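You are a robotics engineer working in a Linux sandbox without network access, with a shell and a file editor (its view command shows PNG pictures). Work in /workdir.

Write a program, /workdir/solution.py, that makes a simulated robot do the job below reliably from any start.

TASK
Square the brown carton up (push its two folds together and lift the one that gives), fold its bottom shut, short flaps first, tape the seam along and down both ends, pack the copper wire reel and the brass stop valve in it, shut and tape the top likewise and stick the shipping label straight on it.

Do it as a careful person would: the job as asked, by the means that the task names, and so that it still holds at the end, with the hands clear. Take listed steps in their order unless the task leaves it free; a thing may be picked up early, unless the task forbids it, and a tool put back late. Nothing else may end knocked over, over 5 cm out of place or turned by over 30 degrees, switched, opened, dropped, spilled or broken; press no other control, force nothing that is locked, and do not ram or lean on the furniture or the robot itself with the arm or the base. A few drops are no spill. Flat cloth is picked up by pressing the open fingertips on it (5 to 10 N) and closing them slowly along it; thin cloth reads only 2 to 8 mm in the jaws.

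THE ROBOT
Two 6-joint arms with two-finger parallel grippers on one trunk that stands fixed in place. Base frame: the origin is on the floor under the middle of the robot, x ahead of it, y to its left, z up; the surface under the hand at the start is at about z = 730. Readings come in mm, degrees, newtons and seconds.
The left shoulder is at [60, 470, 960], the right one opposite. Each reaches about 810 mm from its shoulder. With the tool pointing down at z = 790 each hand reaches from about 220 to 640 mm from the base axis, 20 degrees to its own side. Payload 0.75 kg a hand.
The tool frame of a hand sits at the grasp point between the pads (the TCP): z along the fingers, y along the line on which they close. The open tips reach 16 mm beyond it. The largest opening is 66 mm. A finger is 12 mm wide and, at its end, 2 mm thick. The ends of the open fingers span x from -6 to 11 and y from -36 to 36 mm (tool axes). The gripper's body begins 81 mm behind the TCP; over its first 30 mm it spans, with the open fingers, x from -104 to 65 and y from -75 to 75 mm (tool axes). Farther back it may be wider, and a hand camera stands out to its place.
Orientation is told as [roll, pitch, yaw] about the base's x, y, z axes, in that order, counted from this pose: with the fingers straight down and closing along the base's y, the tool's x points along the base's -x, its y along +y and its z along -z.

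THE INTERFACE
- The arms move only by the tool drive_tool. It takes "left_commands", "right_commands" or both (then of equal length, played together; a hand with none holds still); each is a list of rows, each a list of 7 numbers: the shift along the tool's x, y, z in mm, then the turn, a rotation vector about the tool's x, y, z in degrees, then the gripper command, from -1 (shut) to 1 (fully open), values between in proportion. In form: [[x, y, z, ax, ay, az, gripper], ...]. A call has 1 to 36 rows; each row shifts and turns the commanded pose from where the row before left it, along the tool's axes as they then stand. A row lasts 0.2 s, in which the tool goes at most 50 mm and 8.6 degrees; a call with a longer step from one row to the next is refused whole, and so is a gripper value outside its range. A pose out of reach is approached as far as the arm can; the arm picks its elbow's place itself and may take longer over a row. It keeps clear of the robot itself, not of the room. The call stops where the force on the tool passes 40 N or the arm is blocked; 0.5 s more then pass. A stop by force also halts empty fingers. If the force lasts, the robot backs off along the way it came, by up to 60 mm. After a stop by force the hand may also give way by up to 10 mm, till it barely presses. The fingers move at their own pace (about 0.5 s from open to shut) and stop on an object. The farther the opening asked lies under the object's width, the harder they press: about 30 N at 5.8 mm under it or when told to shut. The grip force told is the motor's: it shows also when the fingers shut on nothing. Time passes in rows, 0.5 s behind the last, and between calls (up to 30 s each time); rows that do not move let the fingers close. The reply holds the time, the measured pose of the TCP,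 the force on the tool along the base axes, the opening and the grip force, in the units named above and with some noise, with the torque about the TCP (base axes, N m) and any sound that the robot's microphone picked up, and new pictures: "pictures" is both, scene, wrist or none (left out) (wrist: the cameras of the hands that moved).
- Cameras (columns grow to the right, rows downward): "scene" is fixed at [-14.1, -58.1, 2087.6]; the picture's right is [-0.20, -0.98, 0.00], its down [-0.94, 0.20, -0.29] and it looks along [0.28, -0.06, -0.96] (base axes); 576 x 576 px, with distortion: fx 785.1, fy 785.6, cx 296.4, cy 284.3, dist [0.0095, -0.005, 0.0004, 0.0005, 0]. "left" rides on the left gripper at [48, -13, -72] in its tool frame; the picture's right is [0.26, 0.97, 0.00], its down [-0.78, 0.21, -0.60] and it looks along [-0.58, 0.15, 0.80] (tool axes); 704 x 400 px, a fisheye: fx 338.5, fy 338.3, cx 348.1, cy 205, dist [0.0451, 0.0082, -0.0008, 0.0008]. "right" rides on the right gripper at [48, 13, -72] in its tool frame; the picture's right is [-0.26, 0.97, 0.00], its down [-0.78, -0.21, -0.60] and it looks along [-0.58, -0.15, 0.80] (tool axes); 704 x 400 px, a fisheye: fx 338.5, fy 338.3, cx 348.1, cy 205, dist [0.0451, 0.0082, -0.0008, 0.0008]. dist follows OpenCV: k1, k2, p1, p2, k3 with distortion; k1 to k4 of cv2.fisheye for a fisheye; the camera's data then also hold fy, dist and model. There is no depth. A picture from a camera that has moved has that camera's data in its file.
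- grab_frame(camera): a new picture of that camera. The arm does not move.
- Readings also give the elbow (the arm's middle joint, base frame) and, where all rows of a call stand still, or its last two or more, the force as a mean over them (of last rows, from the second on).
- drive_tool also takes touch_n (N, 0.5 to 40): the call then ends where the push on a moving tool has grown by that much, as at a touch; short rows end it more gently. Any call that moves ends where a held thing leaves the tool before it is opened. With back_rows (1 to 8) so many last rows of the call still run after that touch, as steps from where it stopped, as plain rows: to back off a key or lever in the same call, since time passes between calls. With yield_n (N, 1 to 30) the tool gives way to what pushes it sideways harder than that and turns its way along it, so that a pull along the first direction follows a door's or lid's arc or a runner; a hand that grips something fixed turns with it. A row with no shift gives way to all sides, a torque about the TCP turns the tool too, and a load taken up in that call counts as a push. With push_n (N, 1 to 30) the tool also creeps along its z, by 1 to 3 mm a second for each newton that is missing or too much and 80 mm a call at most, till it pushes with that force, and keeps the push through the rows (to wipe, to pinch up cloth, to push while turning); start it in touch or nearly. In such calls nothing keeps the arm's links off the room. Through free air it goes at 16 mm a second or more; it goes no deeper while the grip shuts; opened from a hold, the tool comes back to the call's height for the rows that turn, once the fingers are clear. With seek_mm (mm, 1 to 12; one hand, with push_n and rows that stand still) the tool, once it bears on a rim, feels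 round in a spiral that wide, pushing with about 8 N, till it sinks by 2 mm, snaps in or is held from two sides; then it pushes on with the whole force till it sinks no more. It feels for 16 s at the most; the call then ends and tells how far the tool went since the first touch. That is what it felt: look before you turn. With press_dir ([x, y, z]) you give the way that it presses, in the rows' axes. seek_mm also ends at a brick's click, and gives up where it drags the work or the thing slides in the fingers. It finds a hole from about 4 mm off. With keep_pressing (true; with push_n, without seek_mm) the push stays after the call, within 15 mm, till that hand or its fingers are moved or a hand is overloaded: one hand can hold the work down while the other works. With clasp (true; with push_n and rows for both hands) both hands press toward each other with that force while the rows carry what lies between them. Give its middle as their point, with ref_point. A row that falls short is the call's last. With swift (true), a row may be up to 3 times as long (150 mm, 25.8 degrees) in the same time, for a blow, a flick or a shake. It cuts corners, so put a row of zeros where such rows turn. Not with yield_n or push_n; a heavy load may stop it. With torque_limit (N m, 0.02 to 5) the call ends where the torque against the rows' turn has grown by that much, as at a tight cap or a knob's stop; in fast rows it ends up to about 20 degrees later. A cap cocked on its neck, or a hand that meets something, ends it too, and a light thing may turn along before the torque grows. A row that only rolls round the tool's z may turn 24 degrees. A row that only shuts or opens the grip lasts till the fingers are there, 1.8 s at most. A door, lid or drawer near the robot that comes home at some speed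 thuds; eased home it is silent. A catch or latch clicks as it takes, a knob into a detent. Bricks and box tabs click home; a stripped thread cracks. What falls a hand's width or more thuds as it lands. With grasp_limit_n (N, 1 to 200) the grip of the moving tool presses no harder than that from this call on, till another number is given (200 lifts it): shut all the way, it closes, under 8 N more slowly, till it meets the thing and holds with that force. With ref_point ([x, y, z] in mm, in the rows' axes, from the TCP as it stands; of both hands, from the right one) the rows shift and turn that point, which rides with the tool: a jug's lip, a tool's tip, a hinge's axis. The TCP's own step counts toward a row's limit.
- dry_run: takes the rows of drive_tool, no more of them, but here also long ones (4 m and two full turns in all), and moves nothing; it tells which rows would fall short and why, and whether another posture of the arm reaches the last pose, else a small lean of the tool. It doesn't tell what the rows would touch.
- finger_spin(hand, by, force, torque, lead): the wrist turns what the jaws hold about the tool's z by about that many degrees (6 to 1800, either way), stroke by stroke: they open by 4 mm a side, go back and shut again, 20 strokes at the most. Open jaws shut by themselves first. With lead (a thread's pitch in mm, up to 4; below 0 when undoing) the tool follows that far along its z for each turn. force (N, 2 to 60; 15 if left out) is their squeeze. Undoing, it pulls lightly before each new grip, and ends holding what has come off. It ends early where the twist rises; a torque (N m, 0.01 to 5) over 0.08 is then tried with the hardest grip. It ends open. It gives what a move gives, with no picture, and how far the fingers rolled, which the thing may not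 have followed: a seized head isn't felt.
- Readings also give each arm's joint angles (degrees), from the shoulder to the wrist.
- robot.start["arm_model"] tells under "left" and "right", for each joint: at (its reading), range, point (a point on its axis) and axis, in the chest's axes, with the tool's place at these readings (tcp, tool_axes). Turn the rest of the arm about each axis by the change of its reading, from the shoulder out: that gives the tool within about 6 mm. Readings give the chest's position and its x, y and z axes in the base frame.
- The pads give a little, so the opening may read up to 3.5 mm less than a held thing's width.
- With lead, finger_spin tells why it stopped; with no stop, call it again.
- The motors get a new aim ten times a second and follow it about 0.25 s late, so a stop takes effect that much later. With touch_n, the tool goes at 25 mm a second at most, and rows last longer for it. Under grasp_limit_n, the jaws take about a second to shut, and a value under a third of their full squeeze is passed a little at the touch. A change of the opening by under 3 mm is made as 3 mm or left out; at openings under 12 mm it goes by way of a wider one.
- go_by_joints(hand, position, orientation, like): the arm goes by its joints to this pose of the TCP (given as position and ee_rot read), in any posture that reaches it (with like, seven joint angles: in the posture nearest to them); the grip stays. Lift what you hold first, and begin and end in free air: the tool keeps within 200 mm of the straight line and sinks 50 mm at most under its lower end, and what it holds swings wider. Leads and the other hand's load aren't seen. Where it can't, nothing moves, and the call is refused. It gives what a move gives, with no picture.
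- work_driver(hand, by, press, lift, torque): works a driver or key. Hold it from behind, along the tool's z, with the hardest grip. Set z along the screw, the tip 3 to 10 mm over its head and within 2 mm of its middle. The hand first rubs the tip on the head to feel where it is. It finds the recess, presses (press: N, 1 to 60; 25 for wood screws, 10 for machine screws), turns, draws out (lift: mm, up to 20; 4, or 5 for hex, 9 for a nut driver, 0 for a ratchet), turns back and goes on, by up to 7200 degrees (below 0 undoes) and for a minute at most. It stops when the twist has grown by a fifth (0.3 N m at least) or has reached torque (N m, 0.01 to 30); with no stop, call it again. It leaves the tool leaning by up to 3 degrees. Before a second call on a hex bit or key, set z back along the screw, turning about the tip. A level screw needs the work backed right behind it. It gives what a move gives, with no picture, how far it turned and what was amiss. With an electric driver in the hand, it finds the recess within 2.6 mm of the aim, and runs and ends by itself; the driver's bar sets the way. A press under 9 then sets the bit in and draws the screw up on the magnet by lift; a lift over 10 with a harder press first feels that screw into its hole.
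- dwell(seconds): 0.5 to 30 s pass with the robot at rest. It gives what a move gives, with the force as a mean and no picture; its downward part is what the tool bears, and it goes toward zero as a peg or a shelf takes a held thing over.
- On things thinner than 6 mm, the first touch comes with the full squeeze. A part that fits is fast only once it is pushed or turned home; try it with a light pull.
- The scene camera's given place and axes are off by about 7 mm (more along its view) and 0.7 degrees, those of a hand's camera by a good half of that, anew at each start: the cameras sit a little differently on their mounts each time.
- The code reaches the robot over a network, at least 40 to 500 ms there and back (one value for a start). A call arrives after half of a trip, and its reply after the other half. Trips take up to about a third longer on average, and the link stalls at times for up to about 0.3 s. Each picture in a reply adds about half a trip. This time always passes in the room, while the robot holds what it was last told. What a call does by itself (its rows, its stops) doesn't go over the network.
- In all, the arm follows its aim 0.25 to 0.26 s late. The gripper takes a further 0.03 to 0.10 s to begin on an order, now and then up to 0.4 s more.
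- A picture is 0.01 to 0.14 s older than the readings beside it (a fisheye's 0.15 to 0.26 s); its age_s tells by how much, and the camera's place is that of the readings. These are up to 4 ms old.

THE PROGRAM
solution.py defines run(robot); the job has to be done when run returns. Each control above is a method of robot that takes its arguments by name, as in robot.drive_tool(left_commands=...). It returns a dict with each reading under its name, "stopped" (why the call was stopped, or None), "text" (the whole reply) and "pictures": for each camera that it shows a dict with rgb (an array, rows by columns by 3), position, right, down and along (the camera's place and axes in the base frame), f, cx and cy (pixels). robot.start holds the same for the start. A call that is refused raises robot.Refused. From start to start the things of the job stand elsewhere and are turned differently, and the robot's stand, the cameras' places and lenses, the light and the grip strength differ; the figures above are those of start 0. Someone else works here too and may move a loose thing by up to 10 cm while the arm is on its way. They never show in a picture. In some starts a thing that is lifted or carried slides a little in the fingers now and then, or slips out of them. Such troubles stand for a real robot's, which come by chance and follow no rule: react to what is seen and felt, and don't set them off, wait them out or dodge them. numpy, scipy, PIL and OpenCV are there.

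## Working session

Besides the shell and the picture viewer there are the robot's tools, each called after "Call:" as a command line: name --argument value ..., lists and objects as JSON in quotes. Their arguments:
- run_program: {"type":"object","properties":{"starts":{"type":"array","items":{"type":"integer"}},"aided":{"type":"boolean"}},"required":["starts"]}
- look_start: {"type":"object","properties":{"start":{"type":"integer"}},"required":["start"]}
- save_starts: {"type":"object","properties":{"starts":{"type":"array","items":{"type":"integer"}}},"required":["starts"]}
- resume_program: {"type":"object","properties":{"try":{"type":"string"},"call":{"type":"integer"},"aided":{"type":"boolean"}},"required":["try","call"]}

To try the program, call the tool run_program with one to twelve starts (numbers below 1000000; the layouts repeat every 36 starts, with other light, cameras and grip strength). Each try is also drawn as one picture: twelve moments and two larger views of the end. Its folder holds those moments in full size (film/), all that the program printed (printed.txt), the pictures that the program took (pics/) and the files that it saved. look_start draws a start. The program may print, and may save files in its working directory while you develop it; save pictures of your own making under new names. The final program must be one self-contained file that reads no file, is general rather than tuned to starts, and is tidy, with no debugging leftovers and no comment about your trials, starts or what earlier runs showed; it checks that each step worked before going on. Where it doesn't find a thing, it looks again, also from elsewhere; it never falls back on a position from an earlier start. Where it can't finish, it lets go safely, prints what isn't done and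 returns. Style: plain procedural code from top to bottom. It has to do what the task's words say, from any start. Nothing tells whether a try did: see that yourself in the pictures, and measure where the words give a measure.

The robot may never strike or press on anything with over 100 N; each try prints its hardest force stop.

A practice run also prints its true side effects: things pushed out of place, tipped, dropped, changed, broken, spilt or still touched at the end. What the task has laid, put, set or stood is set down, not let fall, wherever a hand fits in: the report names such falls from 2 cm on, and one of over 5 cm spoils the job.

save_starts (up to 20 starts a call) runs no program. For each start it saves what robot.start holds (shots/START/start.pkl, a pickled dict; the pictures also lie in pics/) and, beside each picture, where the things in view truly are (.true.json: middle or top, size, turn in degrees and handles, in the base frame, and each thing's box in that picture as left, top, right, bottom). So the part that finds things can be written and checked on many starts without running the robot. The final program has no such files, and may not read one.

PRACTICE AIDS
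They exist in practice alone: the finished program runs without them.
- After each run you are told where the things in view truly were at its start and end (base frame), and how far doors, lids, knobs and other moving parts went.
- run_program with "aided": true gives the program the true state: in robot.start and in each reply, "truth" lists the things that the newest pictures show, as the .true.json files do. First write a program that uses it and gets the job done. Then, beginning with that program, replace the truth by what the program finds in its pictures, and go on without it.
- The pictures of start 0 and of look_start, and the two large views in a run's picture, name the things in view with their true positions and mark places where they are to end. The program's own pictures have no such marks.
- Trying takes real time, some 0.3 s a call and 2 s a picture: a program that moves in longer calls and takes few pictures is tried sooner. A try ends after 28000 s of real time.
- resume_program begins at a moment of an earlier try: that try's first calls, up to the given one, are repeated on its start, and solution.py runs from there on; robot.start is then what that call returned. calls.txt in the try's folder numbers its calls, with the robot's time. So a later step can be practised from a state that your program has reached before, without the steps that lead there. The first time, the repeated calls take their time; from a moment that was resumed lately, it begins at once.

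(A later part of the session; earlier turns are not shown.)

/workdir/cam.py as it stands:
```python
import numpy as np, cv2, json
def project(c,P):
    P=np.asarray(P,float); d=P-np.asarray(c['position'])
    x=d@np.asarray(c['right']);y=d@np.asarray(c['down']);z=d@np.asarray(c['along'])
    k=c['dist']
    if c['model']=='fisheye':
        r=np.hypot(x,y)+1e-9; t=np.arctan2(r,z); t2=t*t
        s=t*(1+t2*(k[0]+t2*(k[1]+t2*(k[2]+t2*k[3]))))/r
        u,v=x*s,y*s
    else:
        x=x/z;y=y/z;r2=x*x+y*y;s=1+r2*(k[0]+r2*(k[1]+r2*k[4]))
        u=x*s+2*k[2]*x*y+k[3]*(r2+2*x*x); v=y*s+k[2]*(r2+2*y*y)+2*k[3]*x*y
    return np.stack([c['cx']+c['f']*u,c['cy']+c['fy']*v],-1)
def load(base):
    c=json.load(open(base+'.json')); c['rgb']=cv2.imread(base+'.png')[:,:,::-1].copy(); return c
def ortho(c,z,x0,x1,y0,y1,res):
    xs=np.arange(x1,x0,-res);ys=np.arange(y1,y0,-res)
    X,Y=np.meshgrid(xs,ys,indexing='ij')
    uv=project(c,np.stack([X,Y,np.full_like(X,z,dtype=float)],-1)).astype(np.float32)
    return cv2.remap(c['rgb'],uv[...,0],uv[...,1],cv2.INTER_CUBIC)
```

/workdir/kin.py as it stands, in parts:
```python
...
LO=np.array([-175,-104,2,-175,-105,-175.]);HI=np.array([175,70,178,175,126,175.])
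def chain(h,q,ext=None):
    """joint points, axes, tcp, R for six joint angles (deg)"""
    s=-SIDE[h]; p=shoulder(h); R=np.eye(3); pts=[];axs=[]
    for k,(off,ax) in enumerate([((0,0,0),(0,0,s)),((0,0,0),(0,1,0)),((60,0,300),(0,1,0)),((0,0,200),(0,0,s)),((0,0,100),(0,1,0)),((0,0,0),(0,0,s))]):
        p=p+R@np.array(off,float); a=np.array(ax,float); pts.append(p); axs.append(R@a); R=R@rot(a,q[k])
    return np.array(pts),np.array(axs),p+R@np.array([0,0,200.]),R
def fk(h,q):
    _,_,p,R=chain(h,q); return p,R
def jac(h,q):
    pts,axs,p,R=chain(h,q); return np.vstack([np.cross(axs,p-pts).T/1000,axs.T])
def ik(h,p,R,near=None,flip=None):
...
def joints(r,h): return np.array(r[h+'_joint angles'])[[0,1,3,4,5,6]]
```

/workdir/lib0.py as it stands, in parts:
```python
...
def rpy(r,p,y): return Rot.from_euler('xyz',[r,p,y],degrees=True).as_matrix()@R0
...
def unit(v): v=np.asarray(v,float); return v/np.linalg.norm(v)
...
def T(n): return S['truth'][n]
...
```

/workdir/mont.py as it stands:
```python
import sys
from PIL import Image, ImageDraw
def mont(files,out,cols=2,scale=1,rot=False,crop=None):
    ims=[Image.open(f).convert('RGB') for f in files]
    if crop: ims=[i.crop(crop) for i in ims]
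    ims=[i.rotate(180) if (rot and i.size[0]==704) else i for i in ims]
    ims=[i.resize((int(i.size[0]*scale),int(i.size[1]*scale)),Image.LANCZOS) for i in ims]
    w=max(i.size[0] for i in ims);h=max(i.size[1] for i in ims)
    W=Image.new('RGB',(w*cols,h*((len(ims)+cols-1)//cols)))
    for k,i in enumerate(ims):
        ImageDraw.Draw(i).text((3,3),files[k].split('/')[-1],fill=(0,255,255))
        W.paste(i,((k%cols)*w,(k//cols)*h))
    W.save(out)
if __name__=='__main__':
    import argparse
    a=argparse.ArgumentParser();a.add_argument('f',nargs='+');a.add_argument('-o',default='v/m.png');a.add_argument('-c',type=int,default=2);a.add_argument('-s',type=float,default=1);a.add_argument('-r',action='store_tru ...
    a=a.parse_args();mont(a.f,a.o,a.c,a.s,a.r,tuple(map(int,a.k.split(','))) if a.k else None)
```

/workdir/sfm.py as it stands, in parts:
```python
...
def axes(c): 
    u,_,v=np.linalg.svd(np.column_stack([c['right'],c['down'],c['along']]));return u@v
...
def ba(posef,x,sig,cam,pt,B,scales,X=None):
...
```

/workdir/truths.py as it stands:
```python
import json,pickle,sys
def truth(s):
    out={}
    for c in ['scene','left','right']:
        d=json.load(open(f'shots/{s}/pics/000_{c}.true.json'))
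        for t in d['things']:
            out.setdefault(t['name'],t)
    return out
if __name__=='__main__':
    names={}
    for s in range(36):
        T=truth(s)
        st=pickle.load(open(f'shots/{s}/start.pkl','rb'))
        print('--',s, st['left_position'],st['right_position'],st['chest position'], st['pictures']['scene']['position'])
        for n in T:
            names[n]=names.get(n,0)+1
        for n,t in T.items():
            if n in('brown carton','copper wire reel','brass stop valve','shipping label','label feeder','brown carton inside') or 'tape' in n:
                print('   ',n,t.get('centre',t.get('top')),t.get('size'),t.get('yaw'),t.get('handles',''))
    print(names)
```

View /workdir/v/m.png

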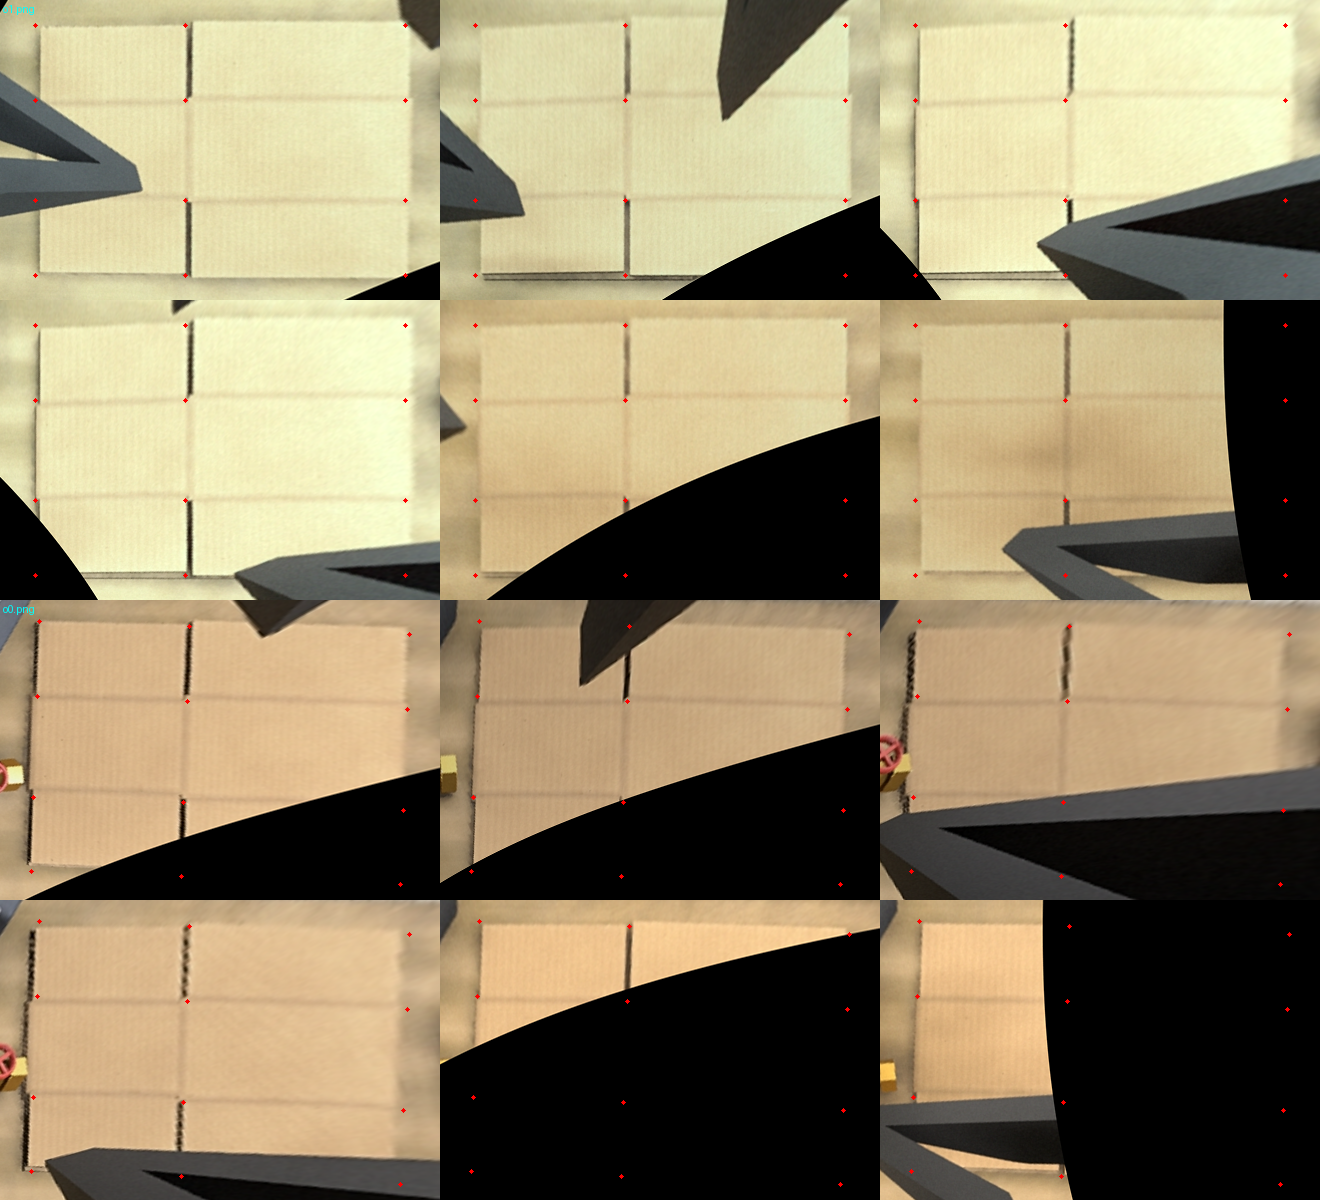

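```bash
cd /workdir; cat > t.py <<'E'
from sfm import *
from truths import truth
np.set_printoptions(precision=2,suppress=True,linewidth=200)
for s in (1,0):
    run=f'runs/005_start{s}'
    V,cam,pt,B=pickle.load(open(run+'/sfm.pkl','rb'))
    P0=np.array([c['position'] for c in V]);Rc=np.array([axes(c) for c in V])
    nm=np.array([c['name'] for c in V])
    Q=np.array([ik(c['name'],np.array(c['r'][c['name']+'_position']),rpy(*c['r'][c['name']+'_ee_rot']),joints(c['r'],c['name'])) if c['name']!='scene' else np.zeros(6) for c in V])
    Ch=[chain(n,q) if n!='scene' else None for n,q in zip(nm,Q)]
    def posef(x,tcp=False):
        P=P0.copy();R=Rc.copy()
        for i,c in enumerate(V):
            if nm[i]=='scene': y=x[24:30];P[i]+=y[:3];R[i]=Rot.from_rotvec(y[3:],degrees=True).as_matrix()@R[i];continue
            y=x[:12] if nm[i]=='left' else x[12:24]; z=x[30:42] if nm[i]=='left' else x[42:54]
            pts,ax,p,Rt=Ch[i]
            dq=y[:6]
            if tcp:P[i]=p
            else:P[i]+=Rt@y[6:9]
            D=Rot.from_rotvec(np.vstack([ax*dq[:,None],Rt@y[9:12],[z[3],z[4],0]]),degrees=True).as_matrix();R[i]=D[6]@R[i]
            P[i]+=z[5]*unit(pts[2]-pts[1])+z[6]*unit(pts[4]-pts[2])+z[7]*ax[1]+z[8]*ax[4]
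            for k in range(5,-1,-1): P[i]=pts[k]+D[k]@(P[i]-pts[k]);R[i]=D[k]@R[i]
            P[i]=pts[0]+D[7]@(P[i]-pts[0])+z[:3];R[i]=D[7]@R[i]
        return P,R
    for name,e in (('none',[0]*12),('base',[5,5,5,.5,.5]+[0]*7),('links',[0]*5+[5]*4+[0]*3),('both',[5,5,5,.5,.5]+[5]*4+[0]*3)):
        sig=np.r_[np.tile(np.r_[[3]*6,[4]*3,[.4]*3],2),[7]*3,[.7]*3,e,e]+1e-4
        x,X,r,sd=ba(posef,np.zeros(54),sig,cam,pt,B,[30,20,10,6,4,2,2,1,1,1,1,1,1,1])
        print(run,name,np.log1p(r**2).sum().round());print(x[:12],x[30:39],'\n',x[12:24],x[42:51])
        if name=='both':print(sd[:12],sd[30:39])
        good=np.ones(len(X),bool);good[pt[r>1.5]]=False
        t=truth(s)['shipping label'];m=good&(np.linalg.norm(X[:,:2]-t['centre'][:2],axis=1)<60)&(abs(X[:,2]-805)<15);print('label z',np.percentile(X[m,2],[50]),end=' ')
        t=truth(s)['brown carton'];m=good&(np.linalg.norm(X[:,:2]-t['centre'][:2]+[0,75],axis=1)<120)&(abs(X[:,2]-740)<15);print('carton z',np.percentile(X[m,2],[50]))
        if name=='none':
            P,R=posef(x,True);d=P-np.array([c[2] if c else 0*Z for c in Ch])
            for h in HANDS: print('  tcp err',d[nm==h].mean(0),d[nm==h].std(0))
E
time python3 t.py
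python3 - <<'E'
import cv2,numpy as np
tiles=[]
for s in range(8):
  row=[]
  for h in ['left','right']:
    im=cv2.imread(f'/workdir/shots/{s}/pics/000_{h}.png')[80:220,180:520].copy()
    for x in range(0,340,20): cv2.circle(im,(x,60),1,(0,0,255),-1)
    row.append(im)
  tiles.append(np.hstack(row))
cv2.imwrite('/workdir/v/m.png',np.hstack([np.vstack(tiles[:4]),np.vstack(tiles[4:])]))
E
```

```text
runs/005_start1 none 15400.0
[-0.22 -0.23 -0.02  1.09  0.2   1.46  2.78 -0.13 -2.18 -0.26  0.28  0.04] [-0.  0. -0. -0. -0. -0. -0.  0.  0.] 
 [-0.5  -0.34  0.19  0.85  0.54 -2.24 -2.33  0.19  1.29  0.2   0.   -0.04] [ 0. -0.  0.  0.  0. -0.  0.  0.  0.]
label z [808.23] carton z [743.77]
  tcp err [-0.98  0.    1.77] [0.74 0.96 1.48]
  tcp err [-0.25 -2.76  1.5 ] [1.37 1.63 1.18]
runs/005_start1 base 15285.0
[-0.17  0.26 -0.21  1.11  0.18  1.47  2.54 -0.78 -2.5  -0.29  0.31 -0.01] [-0.78  2.71 -1.6  -0.23 -0.23 -0.    0.   -0.    0.  ] 
 [-0.37 -0.18  0.1   0.82  0.54 -2.19 -1.99  0.68  1.32  0.24 -0.03 -0.05] [ 0.52 -0.54  1.04  0.14  0.19 -0.    0.    0.    0.  ]
label z [806.42] carton z [742.34]
runs/005_start1 links 15286.0
[-0.18 -0.17 -0.1   1.11  0.18  1.41  2.8  -0.71 -2.39 -0.3   0.29 -0.01] [-0.    0.   -0.   -0.   -0.   -1.71  0.23 -0.64  0.6 ] 
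 [-0.45 -0.4   0.22  0.83  0.51 -2.17 -2.32 -0.02  0.94  0.21  0.01 -0.09] [ 0.    0.    0.    0.    0.   -2.44  0.46 -0.44  0.64]
label z [807.34] carton z [742.6]
runs/005_start1 both 15197.0
[-0.19  0.2  -0.2   1.12  0.17  1.46  2.49 -0.85 -2.59 -0.31  0.32  0.  ] [-0.87  1.93 -1.58 -0.22 -0.23 -1.17  0.23 -0.33  0.31] 
 [-0.42 -0.24  0.19  0.79  0.47 -2.17 -2.1   0.12  1.07  0.24 -0.   -0.1 ] [ 0.54  0.47  1.78  0.17  0.16 -2.38  0.53 -0.21  0.88]
[0.3  0.07 0.04 0.01 0.02 0.39 0.27 0.38 0.55 0.02 0.02 0.39] [3.95 3.66 3.64 0.24 0.28 1.3  1.27 0.35 0.17]
label z [806.11] carton z [742.03]
runs/005_start0 none 10670.0
[ 0.95  0.69 -0.9  -2.47 -0.38 -1.07 -5.29 -0.63  8.75  0.22  0.21 -0.  ] [ 0. -0.  0.  0.  0.  0.  0.  0.  0.] 
 [ 0.48  0.18 -0.19 -1.41 -1.   -0.23 -1.47  6.34  3.11 -0.05 -0.29 -0.05] [-0.  0. -0. -0. -0.  0.  0.  0.  0.]
label z [804.79] carton z [741.8]
  tcp err [ 1.73 -5.55 -0.24] [2.36 2.74 3.37]
  tcp err [2.12 2.83 0.12] [1.56 2.64 2.15]
runs/005_start0 base 10474.0
[ 0.96 -0.02 -0.54 -2.5  -0.4  -1.18 -5.39  0.19  9.36  0.25  0.18 -0.01] [ 0.07 -2.89  1.02  0.18  0.09 -0.    0.    0.    0.  ] 
 [ 0.24 -0.01 -0.1  -1.39 -0.99 -0.26 -1.51  5.92  3.17 -0.08 -0.29 -0.07] [-2.37  1.41  1.75 -0.24 -0.23 -0.    0.    0.    0.  ]
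label z [808.] carton z [745.39]
runs/005_start0 links 10560.0
[ 0.9   0.55 -0.77 -2.48 -0.39 -1.17 -5.34 -0.14  9.19  0.22  0.22 -0.02] [ 0.   -0.    0.    0.    0.    0.62  1.01  1.11 -0.33] 
 [ 0.33  0.14 -0.12 -1.44 -1.01 -0.19 -1.32  5.83  3.65 -0.08 -0.28 -0.13] [-0.    0.   -0.   -0.   -0.    1.23  1.23  0.2   0.46]
label z [804.58] carton z [741.29]
runs/005_start0 both 10462.0
[ 0.97 -0.01 -0.56 -2.49 -0.4  -1.26 -5.44  0.1   8.94  0.24  0.19 -0.09] [-0.06 -4.19  1.57  0.19  0.06 -1.42 -0.58  0.58 -0.06] 
 [ 0.23  0.01 -0.09 -1.41 -0.99 -0.31 -1.7   5.78  2.92 -0.09 -0.28 -0.01] [-2.46  2.56  2.26 -0.24 -0.24 -0.74 -0.4  -0.18  0.36]
[0.31 0.07 0.04 0.02 0.01 0.39 0.23 0.33 0.55 0.02 0.02 0.39] [3.98 3.57 3.6  0.23 0.27 1.2  1.16 0.29 0.15]
label z [808.61] carton z [745.99]
real	0m24.099s
user	0m36.211s
sys	0m0.279s
```

View /workdir/v/m.png

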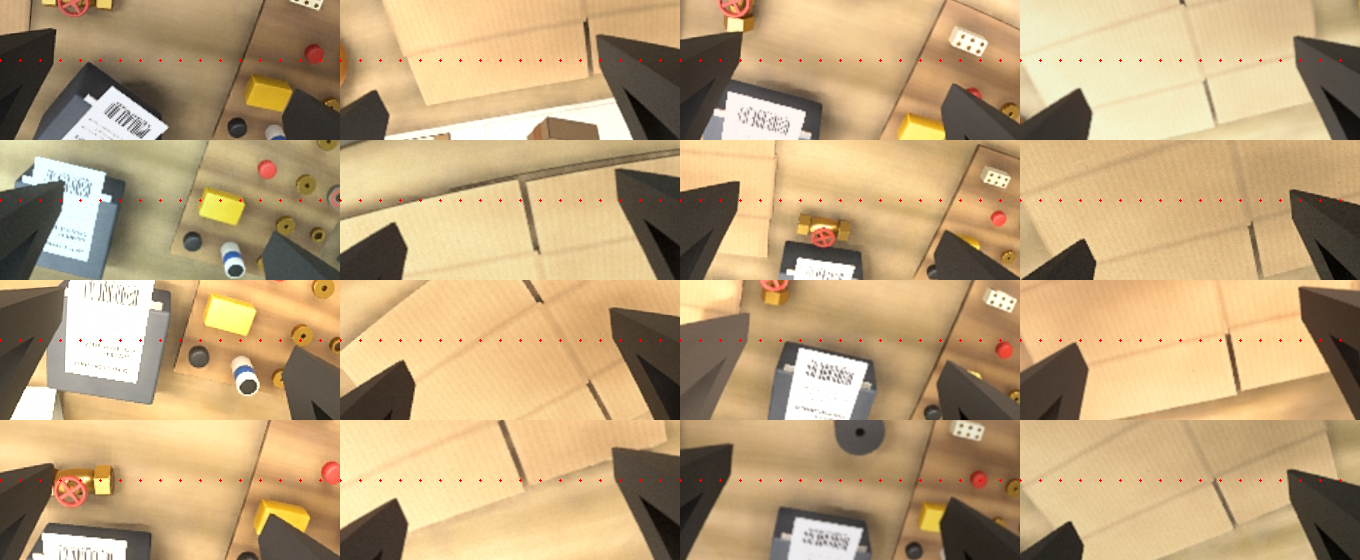

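```bash
cd /workdir
cat > t.py <<'E'
from sfm import *
import matplotlib
E
python3 -c "import matplotlib" ; cat > t.py <<'E'
from sfm import *
np.set_printoptions(precision=2,suppress=True,linewidth=200)
for s in (1,0):
  L=pickle.load(open(f'runs/005_start{s}/log.pkl','rb'))
  for h in HANDS:
    D=[];prev=None
    for a,r in zip(L,L[1:]):
        q=joints(r,h);qm=ik(h,np.array(r[h+'_position']),rpy(*r[h+'_ee_rot']),q);qc=ik(h,*r['cmd'][h],q)
        mv=q-joints(a,h)
        if np.abs(mv).max()<3: continue
        D.append(np.r_[qc-qm,mv,jac(h,q).T@np.r_[r[h+'_force'],r[h+'_ft_torque']],r[h+'_force'],r[h+'_ft_torque']])
    D=np.array(D)
    out=[]
    for j in range(6):
        m=abs(D[:,6+j])>4;A=np.c_[np.sign(D[m,6+j]),np.ones(m.sum())];c=np.linalg.lstsq(A,D[m,j])[0];k=np.polyfit(D[:,j],D[:,12+j],1)
        out.append([*c,np.std(A@c-D[m,j]),k[0],np.std(np.polyval(k,D[:,j])-D[:,12+j])])
    print(s,h,'rows: band,bias,res,Nm/deg,res');print(np.array(out).T)
print(L[0]['text'][:0], pickle.load(open('shots/1/start.pkl','rb'))['arm_model']['right'])
E
python3 t.py
```

```text
1 left rows: band,bias,res,Nm/deg,res
[[ 0.02  0.5   0.19  0.11  0.14  0.05]
 [-0.07 -0.35  0.11  0.43 -0.26 -0.16]
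 [ 0.21  0.33  0.29  0.44  0.22  0.34]
 [-0.32 -0.14 -2.87 -0.01  0.27 -0.01]
 [ 0.58  0.47  1.34  0.2   1.24  0.04]]
1 right rows: band,bias,res,Nm/deg,res
[[-0.1   0.57  0.15  0.04  0.18  0.04]
 [ 0.26 -0.3   0.   -0.46 -0.05  0.33]
 [ 0.34  0.26  0.43  0.24  0.22  0.41]
 [ 0.13 -0.14 -1.6  -0.03 -1.91 -0.03]
 [ 0.7   0.59  1.59  0.2   1.26  0.03]]
0 left rows: band,bias,res,Nm/deg,res
[[-0.11  0.6   0.31 -0.01  0.08  0.03]
 [ 0.1  -0.05 -0.21 -0.2  -0.    0.14]
 [ 0.28  0.24  0.34  0.41  0.26  0.43]
 [ 0.41  0.05 -2.71  0.02 -0.71 -0.01]
 [ 0.73  0.47  1.63  0.24  1.42  0.03]]
0 right rows: band,bias,res,Nm/deg,res
[[ 0.01  0.47  0.22  0.14  0.15  0.13]
 [ 0.08 -0.53  0.15  0.26 -0.06  0.07]
 [ 0.19  0.3   0.33  0.25  0.25  0.27]
 [-0.35 -0.35 -2.52 -0.08 -2.14 -0.02]
 [ 0.65  0.57  1.51  0.23  1.31  0.03]]
 {'at': [63.52, 33.79, 0.0, 63.59, 0.07, 83.51, 63.08], 'range': [[-175.0, 175.0], [-104.0, 70.0], [0.0, 0.0], [2.0, 178.0], [-175.0, 175.0], [-105.0, 126.0], [-175.0, 175.0]], 'point': [[60.0, -470.0, -48.0], [60.0, -470.0, 0.0], [60.0, -470.0, 0.0], [156.5, -276.3, 216.2], [244.9, -98.8, 190.5], [289.1, -10.0, 177.7], [288.3, -11.4, 72.9]], 'axis': [[0.0, 0.0, 1.0], [-0.8951, 0.4459, 0.0], [0.0, 0.0, 0.0], [-0.8951, 0.4459, 0.0], [0.4422, 0.8877, -0.1284], [-0.895, 0.446, 0.0013], [-0.0081, -0.0133, -0.9999]], 'slides': [False, False, False, False, False, False, False], 'tcp': [287.6, -12.7, -22.0], 'tool_axes': [[-1.0, -0.0067, 0.0074], [-0.0068, 0.9999, -0.0133], [-0.0073, -0.0133, -0.9999]]}Traceback (most recent call last):
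  File "<string>", line 1, in <module>
    import matplotlib
ModuleNotFoundError: No module named 'matplotlib'
```

```bash
cd /workdir; cat > lib1.py <<'E'
import numpy as np, pickle
from scipy.spatial.transform import Rotation as Rot
np.set_printoptions(precision=0,suppress=True,linewidth=160)
R0=np.diag([-1.,1,-1]); HANDS=('left','right'); X,Y,Z=np.eye(3); TABLE=730.
def rpy(r,p,y): return Rot.from_euler('xyz',[r,p,y],degrees=True).as_matrix()@R0
def eul(R): return Rot.from_matrix(R@R0).as_euler('xyz',degrees=True)
def rot(axis,deg):
    a=np.asarray(axis,float);a=a/np.linalg.norm(a);t=np.radians(deg);K=np.array([[0,-a[2],a[1]],[a[2],0,-a[0]],[-a[1],a[0],0]])
    return np.eye(3)+np.sin(t)*K+(1-np.cos(t))*K@K
def unit(v): v=np.asarray(v,float); return v/np.linalg.norm(v)
def sin(d): return np.sin(np.radians(d))
def cos(d): return np.cos(np.radians(d))
def frame(z,x=None,y=None):
    z=unit(z)
    if x is not None: y=unit(np.cross(z,x)); x=np.cross(y,z)
    else: x=unit(np.cross(y,z)); y=np.cross(z,x)
    return np.column_stack([x,y,z])
S={'log':[],'truth':{}}; CMD={}; GRIP={}; AIM={}; LEAD={}
OFF={'left':np.array([-0.22,-0.23,-0.02,1.09,0.2,1.45]),'right':np.array([-0.5,-0.35,0.19,0.85,0.54,-2.23])}
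BAND=np.array([.35,.6,.4,.4,.25,.4])
def take(r,what=None):
    if 'left_position' in r: S['r']=r
    for t in r.get('truth') or []: S['truth'][t['name'].replace('brown carton ','')]=dict(t,t=r.get('time_s'))
    S['log'].append(dict({k:v for k,v in r.items() if k not in('pictures','arm_model')},cmd=dict(CMD),aim=dict(AIM),what=what,pics={k:{a:b for a,b in v.items() if a!='rgb'} for k,v in (r.get('pictures') or {}).items()}))
    return r
def save(): pickle.dump(S['log'],open('log.pkl','wb'))
def readpose(h): return np.array(S['r'][h+'_position']), rpy(*S['r'][h+'_ee_rot'])
def qnow(h):
    q=joints(S['r'],h); p=ik(h,*readpose(h),q)
    return (p if p is not None and np.abs(p-q).max()<.5 else q)+OFF[h]
def pose(h): return fk(h,qnow(h))
def aim(h): return fk(h,AIM[h])
def force(h): return np.array(S['r'][h+'_force'])
def sync(h): CMD[h]=readpose(h); AIM[h]=qnow(h); LEAD[h]=np.zeros(6)
def begin(robot):
    S['robot']=robot; take(robot.start)
    for h in HANDS: sync(h); GRIP[h]=float(np.clip(robot.start[h+'_gripper_width']/33-1,-1,1)) if robot.start[h+'_gripper_force']<3 else -1.
    import os
    if robot.start['time_s']>0:
        import glob
        for f in sorted(glob.glob('/workdir/runs/*/log.pkl'))[::-1]:
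            for r in pickle.load(open(f,'rb'))[1:]:
                if r.get('time_s')==robot.start['time_s'] and r.get('left_position')==robot.start['left_position'] and 'aim' in r:
                    CMD.update(r['cmd']);AIM.update(r['aim']);print('resumed from',f);return
def line(a,b,n):
    rv=Rot.from_matrix(a[1].T@b[1]).as_rotvec()
    return [(a[0]+(b[0]-a[0])*k/n, a[1]@Rot.from_rotvec(rv*k/n).as_matrix()) for k in range(1,n+1)]
def nrows(a,b,step,turn):
    return int(max(1,np.ceil(np.linalg.norm(b[0]-a[0])/step),np.ceil(np.degrees(Rot.from_matrix(a[1].T@b[1]).magnitude())/turn)))
def play(Q,tag='',lead=True,**kw):
    """Q: hand -> list of true joint vectors, one per row"""
    pics=kw.pop('pictures',None); N=len(next(iter(Q.values())))
    for k in range(0,N,36):
        args=dict(kw)
        for h in Q:
            rows=[]
            for q in Q[h][k:k+36]:
                if lead: LEAD[h]=np.clip(LEAD[h]+2*(q-AIM[h]),-BAND,BAND)
                AIM[h]=q; a=CMD[h]; b=fk(h,q+LEAD[h]-OFF[h])
                d=a[1].T@(b[0]-a[0]); w=Rot.from_matrix(a[1].T@b[1]).as_rotvec(degrees=True)
                d*=min(1,49.5/max(np.linalg.norm(d),1e-9)); w*=min(1,8.5/max(np.linalg.norm(w),1e-9))
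                CMD[h]=(a[0]+a[1]@d,a[1]@Rot.from_rotvec(w,degrees=True).as_matrix())
                rows.append([*map(float,d),*map(float,w),float(GRIP[h])])
            args[h+'_commands']=rows
        if pics and k+36>=N: args['pictures']=pics
        r=take(S['robot'].drive_tool(**args),(tag,kw))
        if r['stopped']:
            for h in Q: sync(h)
            S['log'][-1].update(cmd=dict(CMD),aim=dict(AIM))
            break
    S['calls']=S.get('calls',0)
    say(f"#{len(S['log'])-1} {r['time_s']} {tag}",*[f"|{h[0]} {fk(h,Q[h][-1])[0]} e{pose(h)[0]-fk(h,Q[h][-1])[0]} F{force(h)} w{r[h+'_gripper_width']:.0f}" for h in Q],r['stopped'] or '',state())
    return r
def say(*a): print(*a,file=open('say.txt','a'))
def go(left=None,right=None,step=30,turn=6,grip=None,still=0,**kw):
    ways={h:([w] if isinstance(w,tuple) else w) for h,w in(('left',left),('right',right)) if w is not None}
    m=max([len(w) for w in ways.values()] or [1])
    for h,g in (grip or {}).items(): GRIP[h]=g; ways.setdefault(h,[aim(h)]*m)
    P={h:[aim(h)] for h in ways}
    for i in range(m):
        n=max(nrows(P[h][-1],(np.array(ways[h][i][0],float),ways[h][i][1]),step,turn) for h in ways)
        for h in ways: P[h]+=line(P[h][-1],(np.array(ways[h][i][0],float),ways[h][i][1]),n)
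    Q={}
    for h in ways:
        q=AIM[h];Q[h]=[]
        for p in P[h][1:]+[P[h][-1]]*still:
            q2=ik(h,*p,q)
            if q2 is None or (q2<LO).any() or (q2>HI).any() or np.abs(q2-q).max()>60: raise RuntimeError(f'unreachable {h} {p[0]} {eul(p[1])} {q2} from {q}')
            q=q2;Q[h].append(q)
    return play(Q,**kw)
def goj(left=None,right=None,grip=None,flip=False,**kw):
    G={h:(ik(h,np.array(w[0],float),w[1],flip=flip) if isinstance(w,tuple) else np.array(w,float)) for h,w in(('left',left),('right',right)) if w is not None}
    for h,g in (grip or {}).items(): GRIP[h]=g
    n=2
    while True:
        Q={h:[AIM[h]+(G[h]-AIM[h])*k/n for k in range(n+1)] for h in G};P={h:[fk(h,q) for q in Q[h]] for h in G}
        if all(nrows(a,b,42,7.5)==1 for h in G for a,b in zip(P[h],P[h][1:])): break
        n+=1+n//8
    return play({h:Q[h][1:] for h in Q},**kw)
def snap(*cams):
    for c in cams or ('scene',): r=take(S['robot'].grab_frame(camera=c))
    return r
def T(n): return S['truth'][n]
def state():
    out=[]
    for t in S['log'][-1].get('truth') or []:
        n=t['name'].replace('brown carton ','')
        if 'now' in t:
            if 'flap' in n and abs(t['now'])>=1 or n=='right wall' or (n=='left wall'): out.append(f"{''.join(w[0] for w in n.split()[:2])}={t['now']:.0f}")
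        elif n in S.get('watch',['brown carton']): out.append(f"{n[-4:]}{np.array(t.get('centre',t.get('top')))}y{t['yaw']:.0f}t{t.get('tilt')}")
    return ' '.join(sorted(out))
def tip(p,R): return (p-16*R[:,2],R)
def shift(h,d): p,R=aim(h); return (p+np.array(d,float),R)
def run(robot):
    begin(robot)
    try: main(robot)
    except RuntimeError as e: say('ERROR',e); snap('scene')
    finally: save()
E
cat > e4.py <<'E'
def main(robot):
    t=T('brown carton'); a=t['yaw']; u=np.array([cos(a),sin(a),0]); v=np.cross(Z,u)
    c=np.array([*t['centre'][:2],TABLE]); A=c-110*u; B=c+110*u+3*Z; C=c+260*u
    RL=frame(u*sin(30)-Z*cos(30),x=-u); RR=frame(-u*sin(45)-Z*cos(45),x=u)
    go(tip(A-30*u+100*Z,RL),tip(C+30*u+100*Z,RR),grip={'left':0.,'right':0.},pictures='both')
    go(tip(A-30*u+30*Z,RL),tip(C+30*u+30*Z,RR),step=20)
    for z in (10,5,0,-5): go(tip(A-30*u+z*Z,RL),tip(C+30*u+z*Z,RR),step=5)
    go(left=shift('left',22*u),step=5,pictures='both')
    for i in range(7):
        go(right=shift('right',-7*u),step=4,pictures='wrist' if i==6 else None)
    for i in range(5):
        go(right=shift('right',-1*u+6*Z),step=4)
    snap('scene','left','right')
    for a in range(20,121,10):
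        d=u*cos(a)+Z*sin(a); n=u*sin(a)-Z*cos(a)
        go(right=tip(B+125*d+6*n,RR),step=8,pictures='both' if a%30==0 else None)
    go(right=shift('right',120*u),step=10,pictures='both')
    take(robot.dwell(seconds=5));say(state())
E
cat > mk.sh <<'E'
cat lib1.py kin.py "$@" > solution.py
E
cat > last.sh <<'E'
R=$(ls -d runs/* | tail -1); echo $R; cat $R/say.txt | cut -c1-${1:-230}
E
sh mk.sh e4.py
```

```text
(no output)
```

Call:
run_program --starts '[1]' --aided true

```text
start 1: the program ran to its end; ended at 52 s after 35 calls; force stops 3, the hardest at 43 N; side effects: none; picture: runs/006_start1/film.png
truly, at the start (base frame, mm): brown carton middle [470.0, 20.0, 732.0], turned -90.0 degrees; copper wire reel middle [317.0, 237.0, 749.0], turned 128.0 degrees; brown carton inside top [425.0, 20.0, 808.0], turned -90.0 degrees; brass stop valve middle [433.0, 316.0, 750.0], turned -51.0 degrees; shipping label middle [565.0, 255.0, 805.0], turned -90.0 degrees; brown carton front bottom flap middle [381.0, 20.0, 732.0], turned to 0.0 degrees (shut 90.0, open 0.0); brown carton left bottom flap middle [385.0, 55.0, 738.0], turned to 0.0 degrees (shut 90.0, open 0.0); brown carton back bottom flap middle [381.0, -130.0, 741.0], turned to 0.0 degrees (shut 90.0, open 0.0); brown carton left wall middle [470.0, 55.0, 738.0], turned to 2.0 degrees (shut 90.0, open 0.0); brown carton back wall middle [470.0, -130.0, 741.0], turned to 178.0 degrees (shut 90.0, open 0.0); terminal block middle [407.0, 433.0, 748.0], turned -90.0 degrees; terminal cover middle [531.0, 436.0, 751.0], turned -90.0 degrees; brown carton left top flap middle [555.0, 55.0, 738.0], turned to 0.0 degrees (shut 90.0, open 0.0); brown carton front top flap middle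 [559.0, 20.0, 732.0], turned to 0.0 degrees (shut 90.0, open 0.0); shaft cap middle [469.0, 475.0, 746.0], turned -90.0 degrees; label feeder middle [591.0, 255.0, 767.0], turned -90.0 degrees
truly, at the end (base frame, mm): brown carton middle [470.0, 20.0, 732.0], turned -90.0 degrees; copper wire reel middle [317.0, 237.0, 749.0], turned 128.0 degrees; brown carton inside top [425.0, 20.0, 808.0], turned -90.0 degrees; brass stop valve middle [433.0, 316.0, 750.0], turned -51.0 degrees; shipping label middle [565.0, 255.0, 805.0], turned -90.0 degrees; brown carton left wall middle [470.0, 55.0, 738.0], turned to 2.0 degrees (shut 90.0, open 0.0); brown carton back wall middle [470.0, -130.0, 741.0], turned to 178.0 degrees (shut 90.0, open 0.0); brown carton left top flap middle [555.0, 55.0, 738.0], turned to 0.0 degrees (shut 90.0, open 0.0); brown carton left bottom flap middle [385.0, 55.0, 738.0], turned to 0.0 degrees (shut 90.0, open 0.0); brown carton back top flap middle [559.0, -130.0, 741.0], turned to 0.0 degrees (shut 90.0, open 0.0); brown carton back bottom flap middle [381.0, -130.0, 741.0], turned to 0.0 degrees (shut 90.0, open 0.0); brown carton front top flap middle [559.0, 20.0, 732.0], turned to 0.0 degrees (shut 90.0, open 0.0); brown carton front bottom flap middle [381.0, 20.0, 732.0], turned to 0.0 degrees (shut 90.0, open 0.0); label feeder middle [591.0, 255.0, 767.0], turned -90.0 degrees; red tape gun middle [502.0, -357.0, 759.0], turned 0.0 degrees; terminal cover middle [531.0, 436.0, 751.0], turned -90.0 degrees
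truly, parts that move: brown carton front bottom flap turns from 90 (shut) to 0 (open) degrees: 0 at the start, 0 to 0 on the way, 0 at the end; brown carton left bottom flap turns from 90 (shut) to 0 (open) degrees: 0 at the start, 0 to 0 on the way, 0 at the end; brown carton back bottom flap turns from 90 (shut) to 0 (open) degrees: 0 at the start, 0 to 0 on the way, 0 at the end; brown carton left wall turns from 90 (shut) to 0 (open) degrees: 2 at the start, 2 to 2 on the way, 2 at the end; brown carton back wall turns from 90 (shut) to 0 (open) degrees: 178 at the start, 178 to 178 on the way, 178 at the end; brown carton left top flap turns from 90 (shut) to 0 (open) degrees: 0 at the start, 0 to 0 on the way, 0 at the end; brown carton front top flap turns from 90 (shut) to 0 (open) degrees: 0 at the start, 0 to 0 on the way, 0 at the end; brown carton right wall turns from 90 (shut) to 0 (open) degrees: 2 at the start, 2 to 2 on the way, 2 at the end
```

```bash
cd /workdir; sh last.sh; R=$(ls -d runs/* | tail -1); python3 mont.py -c 3 -s 0.7 -r $(ls $R/pics/*.png | tail -n +7 | grep -v left | head -12)
```

```text
runs/006_start1
#1 4.1  |l [470. 168. 844.] e[-2. -1. -1.] F[-5.  4.  2.] w33 |r [ 470. -281.  841.] e[-2.  1. -1.] F[-5. -1.  0.] w33  lw=2 rton[470.  20. 732.]y-90t0 rw=2
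#2 5.8  |l [470. 168. 774.] e[-3. -2. -1.] F[-1.  0.  3.] w33 |r [ 470. -281.  771.] e[0. 7. 8.] F[-8. -2. 13.] w32  lw=2 rton[470.  20. 732.]y-90t0 rw=2
#3 7.2  |l [470. 168. 754.] e[-1. -4.  0.] F[-3.  1.  3.] w33 |r [ 470. -281.  751.] e[10. 10. 25.] F[-14.  -2.  35.] w32  lw=2 rton[470.  20. 732.]y-90t0 rw=2
#4 8.3  |l [470. 168. 749.] e[-1. -5.  2.] F[-0. -1. -1.] w33 |r [ 470. -281.  746.] e[12. 11. 31.] F[ 0. -1.  3.] w33 stopped in row 2 (right hand): the force on the tool passed its limit at 40 N (the readings are from after the 
#5 10.7  |l [470. 168. 744.] e[-0. -5.  7.] F[-2.  0.  3.] w33 |r [ 470. -281.  741.] e[13. 11. 35.] F[-2.  0.  2.] w33 stopped in row 8 (right hand): the force on the tool passed its limit at 43 N (the readings are from after the
#6 13.0  |l [470. 168. 739.] e[ 0. -6. 12.] F[-3.  1.  5.] w33 |r [ 470. -281.  736.] e[14. 12. 40.] F[-4. -2.  4.] w33 stopped in row 9 (right hand): the force on the tool passed its limit at 40 N (the readings are from after the
#7 14.6  |l [470. 140. 751.] e[ 5.  7. -0.] F[-5.  6.  7.] w33  lw=2 rton[470.  20. 732.]y-90t0 rw=2
#8 15.9  |r [ 484. -262.  776.] e[-0.  1.  1.] F[-5. -1.  4.] w33  lw=2 rton[470.  20. 732.]y-90t0 rw=2
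#9 16.9  |r [ 484. -255.  776.] e[-0.  1.  1.] F[-5. -1.  2.] w33  lw=2 rton[470.  20. 732.]y-90t0 rw=2
#10 18.0  |r [ 484. -248.  776.] e[-0.  1. -1.] F[-5. -1.  4.] w33  lw=2 rton[470.  20. 732.]y-90t0 rw=2
#11 19.1  |r [ 484. -241.  776.] e[-1.  1. -1.] F[-4. -1.  3.] w33  lw=2 rton[470.  20. 732.]y-90t0 rw=2
#12 20.1  |r [ 484. -234.  776.] e[-2.  0. -1.] F[-6. -2.  3.] w33  lw=2 rton[470.  20. 732.]y-90t0 rw=2
#13 21.2  |r [ 484. -227.  776.] e[-2.  0. -2.] F[-4. -1.  3.] w33  lw=2 rton[470.  20. 732.]y-90t0 rw=2
#14 22.2  |r [ 484. -220.  776.] e[-1. -1. -2.] F[-6. -2.  2.] w33  lw=2 rton[470.  20. 732.]y-90t0 rw=2
#15 23.4  |r [ 484. -219.  782.] e[-2. -0. -4.] F[ 4.  1. -6.] w33  lw=2 rton[470.  20. 732.]y-90t0 rw=2
#16 24.4  |r [ 484. -218.  788.] e[-1.  1. -4.] F[ 5.  1. -6.] w33  lw=2 rton[470.  20. 732.]y-90t0 rw=2
#17 25.5  |r [ 484. -217.  794.] e[-2. -0. -5.] F[ 6.  1. -5.] w33  lw=2 rton[470.  20. 732.]y-90t0 rw=2
#18 26.5  |r [ 484. -216.  800.] e[-2.  0. -5.] F[ 6.  2. -5.] w33  lw=2 rton[470.  20. 732.]y-90t0 rw=2
#19 27.6  |r [ 484. -215.  806.] e[-3. -0. -4.] F[ 5.  2. -4.] w33  lw=2 rton[470.  20. 732.]y-90t0 rw=2
#23 29.8  |r [ 470. -221.  781.] e[-2. -0. -3.] F[ 0. -0.  2.] w33  lw=2 rton[470.  20. 732.]y-90t0 rw=2
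#24 31.1  |r [ 470. -213.  802.] e[-4. -1. -5.] F[ 0.  1. -4.] w33  lw=2 rton[470.  20. 732.]y-90t0 rw=2
#25 32.5  |r [ 470. -201.  820.] e[-2. -0. -5.] F[-1.  0. -5.] w33  lw=2 rton[470.  20. 732.]y-90t0 rw=2
#26 33.8  |r [ 470. -186.  836.] e[-3. -1. -6.] F[ 0.  0. -5.] w33  lw=2 rton[470.  20. 732.]y-90t0 rw=2
#27 35.0  |r [ 470. -169.  850.] e[-4. -1. -5.] F[ 1.  0. -4.] w33  lw=2 rton[470.  20. 732.]y-90t0
#28 36.5  |r [ 470. -150.  860.] e[-3. -1. -6.] F[ 0. -1. -3.] w33  lw=2 rton[470.  20. 732.]y-90t0
#29 37.7  |r [ 470. -129.  866.] e[-2. -2. -4.] F[-5. -3.  1.] w33  lw=2 rton[470.  20. 732.]y-90t0
#30 39.0  |r [ 470. -107.  869.] e[-2. -2. -4.] F[-5. -3.  1.] w33  lw=2 rton[470.  20. 732.]y-90t0
#31 40.4  |r [470. -86. 868.] e[-1. -3. -5.] F[-6. -3.  1.] w33  lw=2 rton[470.  20. 732.]y-90t0
#32 41.8  |r [470. -64. 864.] e[ 0. -2. -5.] F[-3. -2.  2.] w33  lw=2 rton[470.  20. 732.]y-90t0
#33 43.0  |r [470. -44. 856.] e[-2. -2. -6.] F[-6. -4.  2.] w33  lw=2 rton[470.  20. 732.]y-90t0
#34 46.3  |r [ 470. -164.  856.] e[ 0. -4. -6.] F[ 7.  3. -4.] w33  lw=2 rton[470.  20. 732.]y-90t0
lw=2 rton[470.  20. 732.]y-90t0
```

View /workdir/v/m.png

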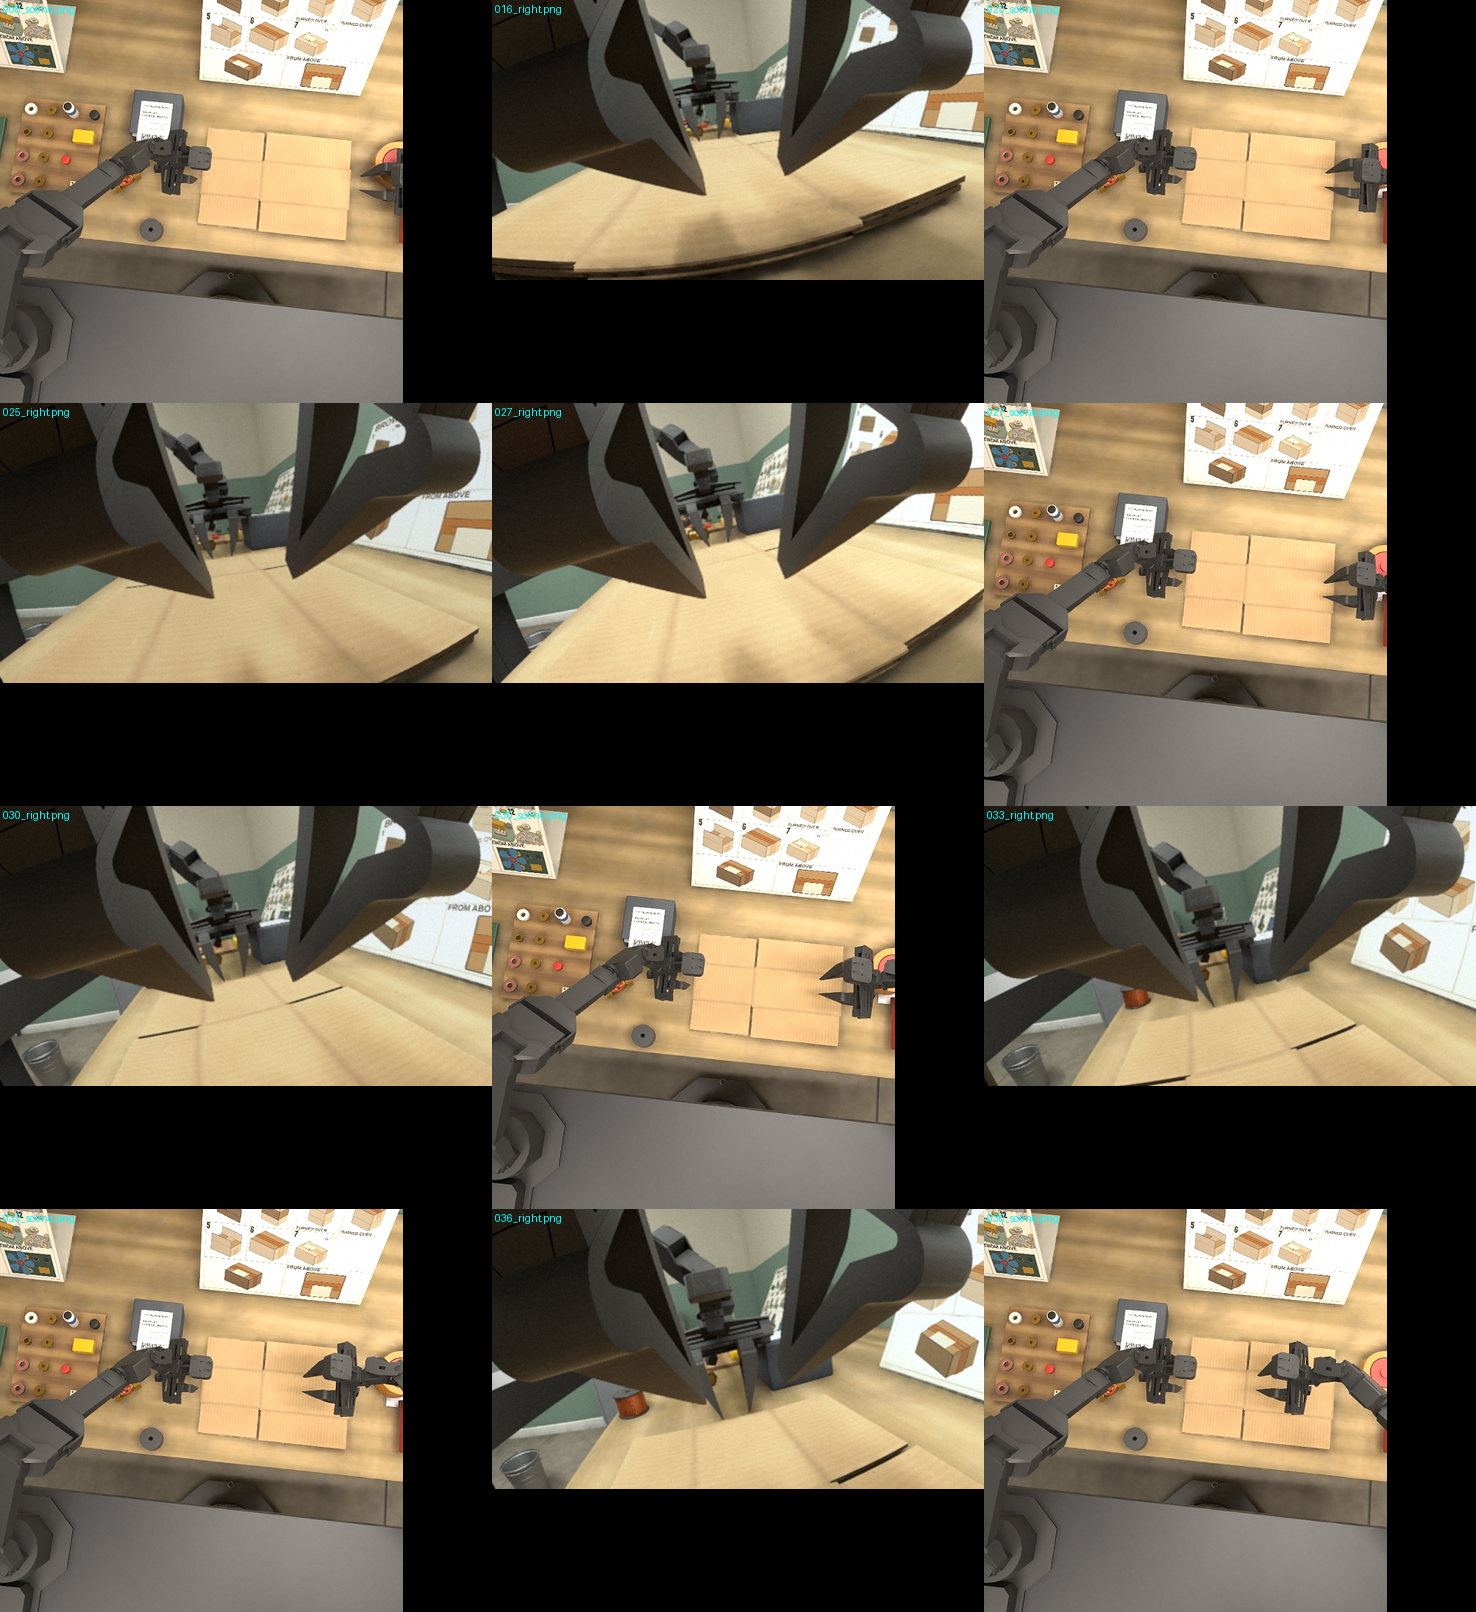

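```bash
cd /workdir; cat > e5.py <<'E'
def main(robot):
    look=unit([-.58,.15,.8]); cx=np.array([.26,.97,0])
    Mc=frame(look,x=cx); Mw=frame(-Y,x=Z*0+X)
    for roll in (0,180,90,-90):
        Rl=frame(-Y,x=rot(Y,roll)@X)@Mc.T; pl=np.array([400,260,1060.])-Rl@np.array([48,-13,-72.]); q=ik('left',pl,Rl); say(roll,q)
        if q is not None and (q>LO).all() and (q<HI).all() and pl[2]>950: break
    goj(right=([400,-150,1000],rpy(0,0,0)));goj(left=q)
    for g in (1,-1):
        for yaw in ((0,-90,90) if g==1 else (90,45,0)):
            go(right=([400,-100,1000],rpy(0,0,yaw)),grip={'right':g},still=3,turn=8);snap('left')
E
sh mk.sh e5.py
```

```text
(no output)
```

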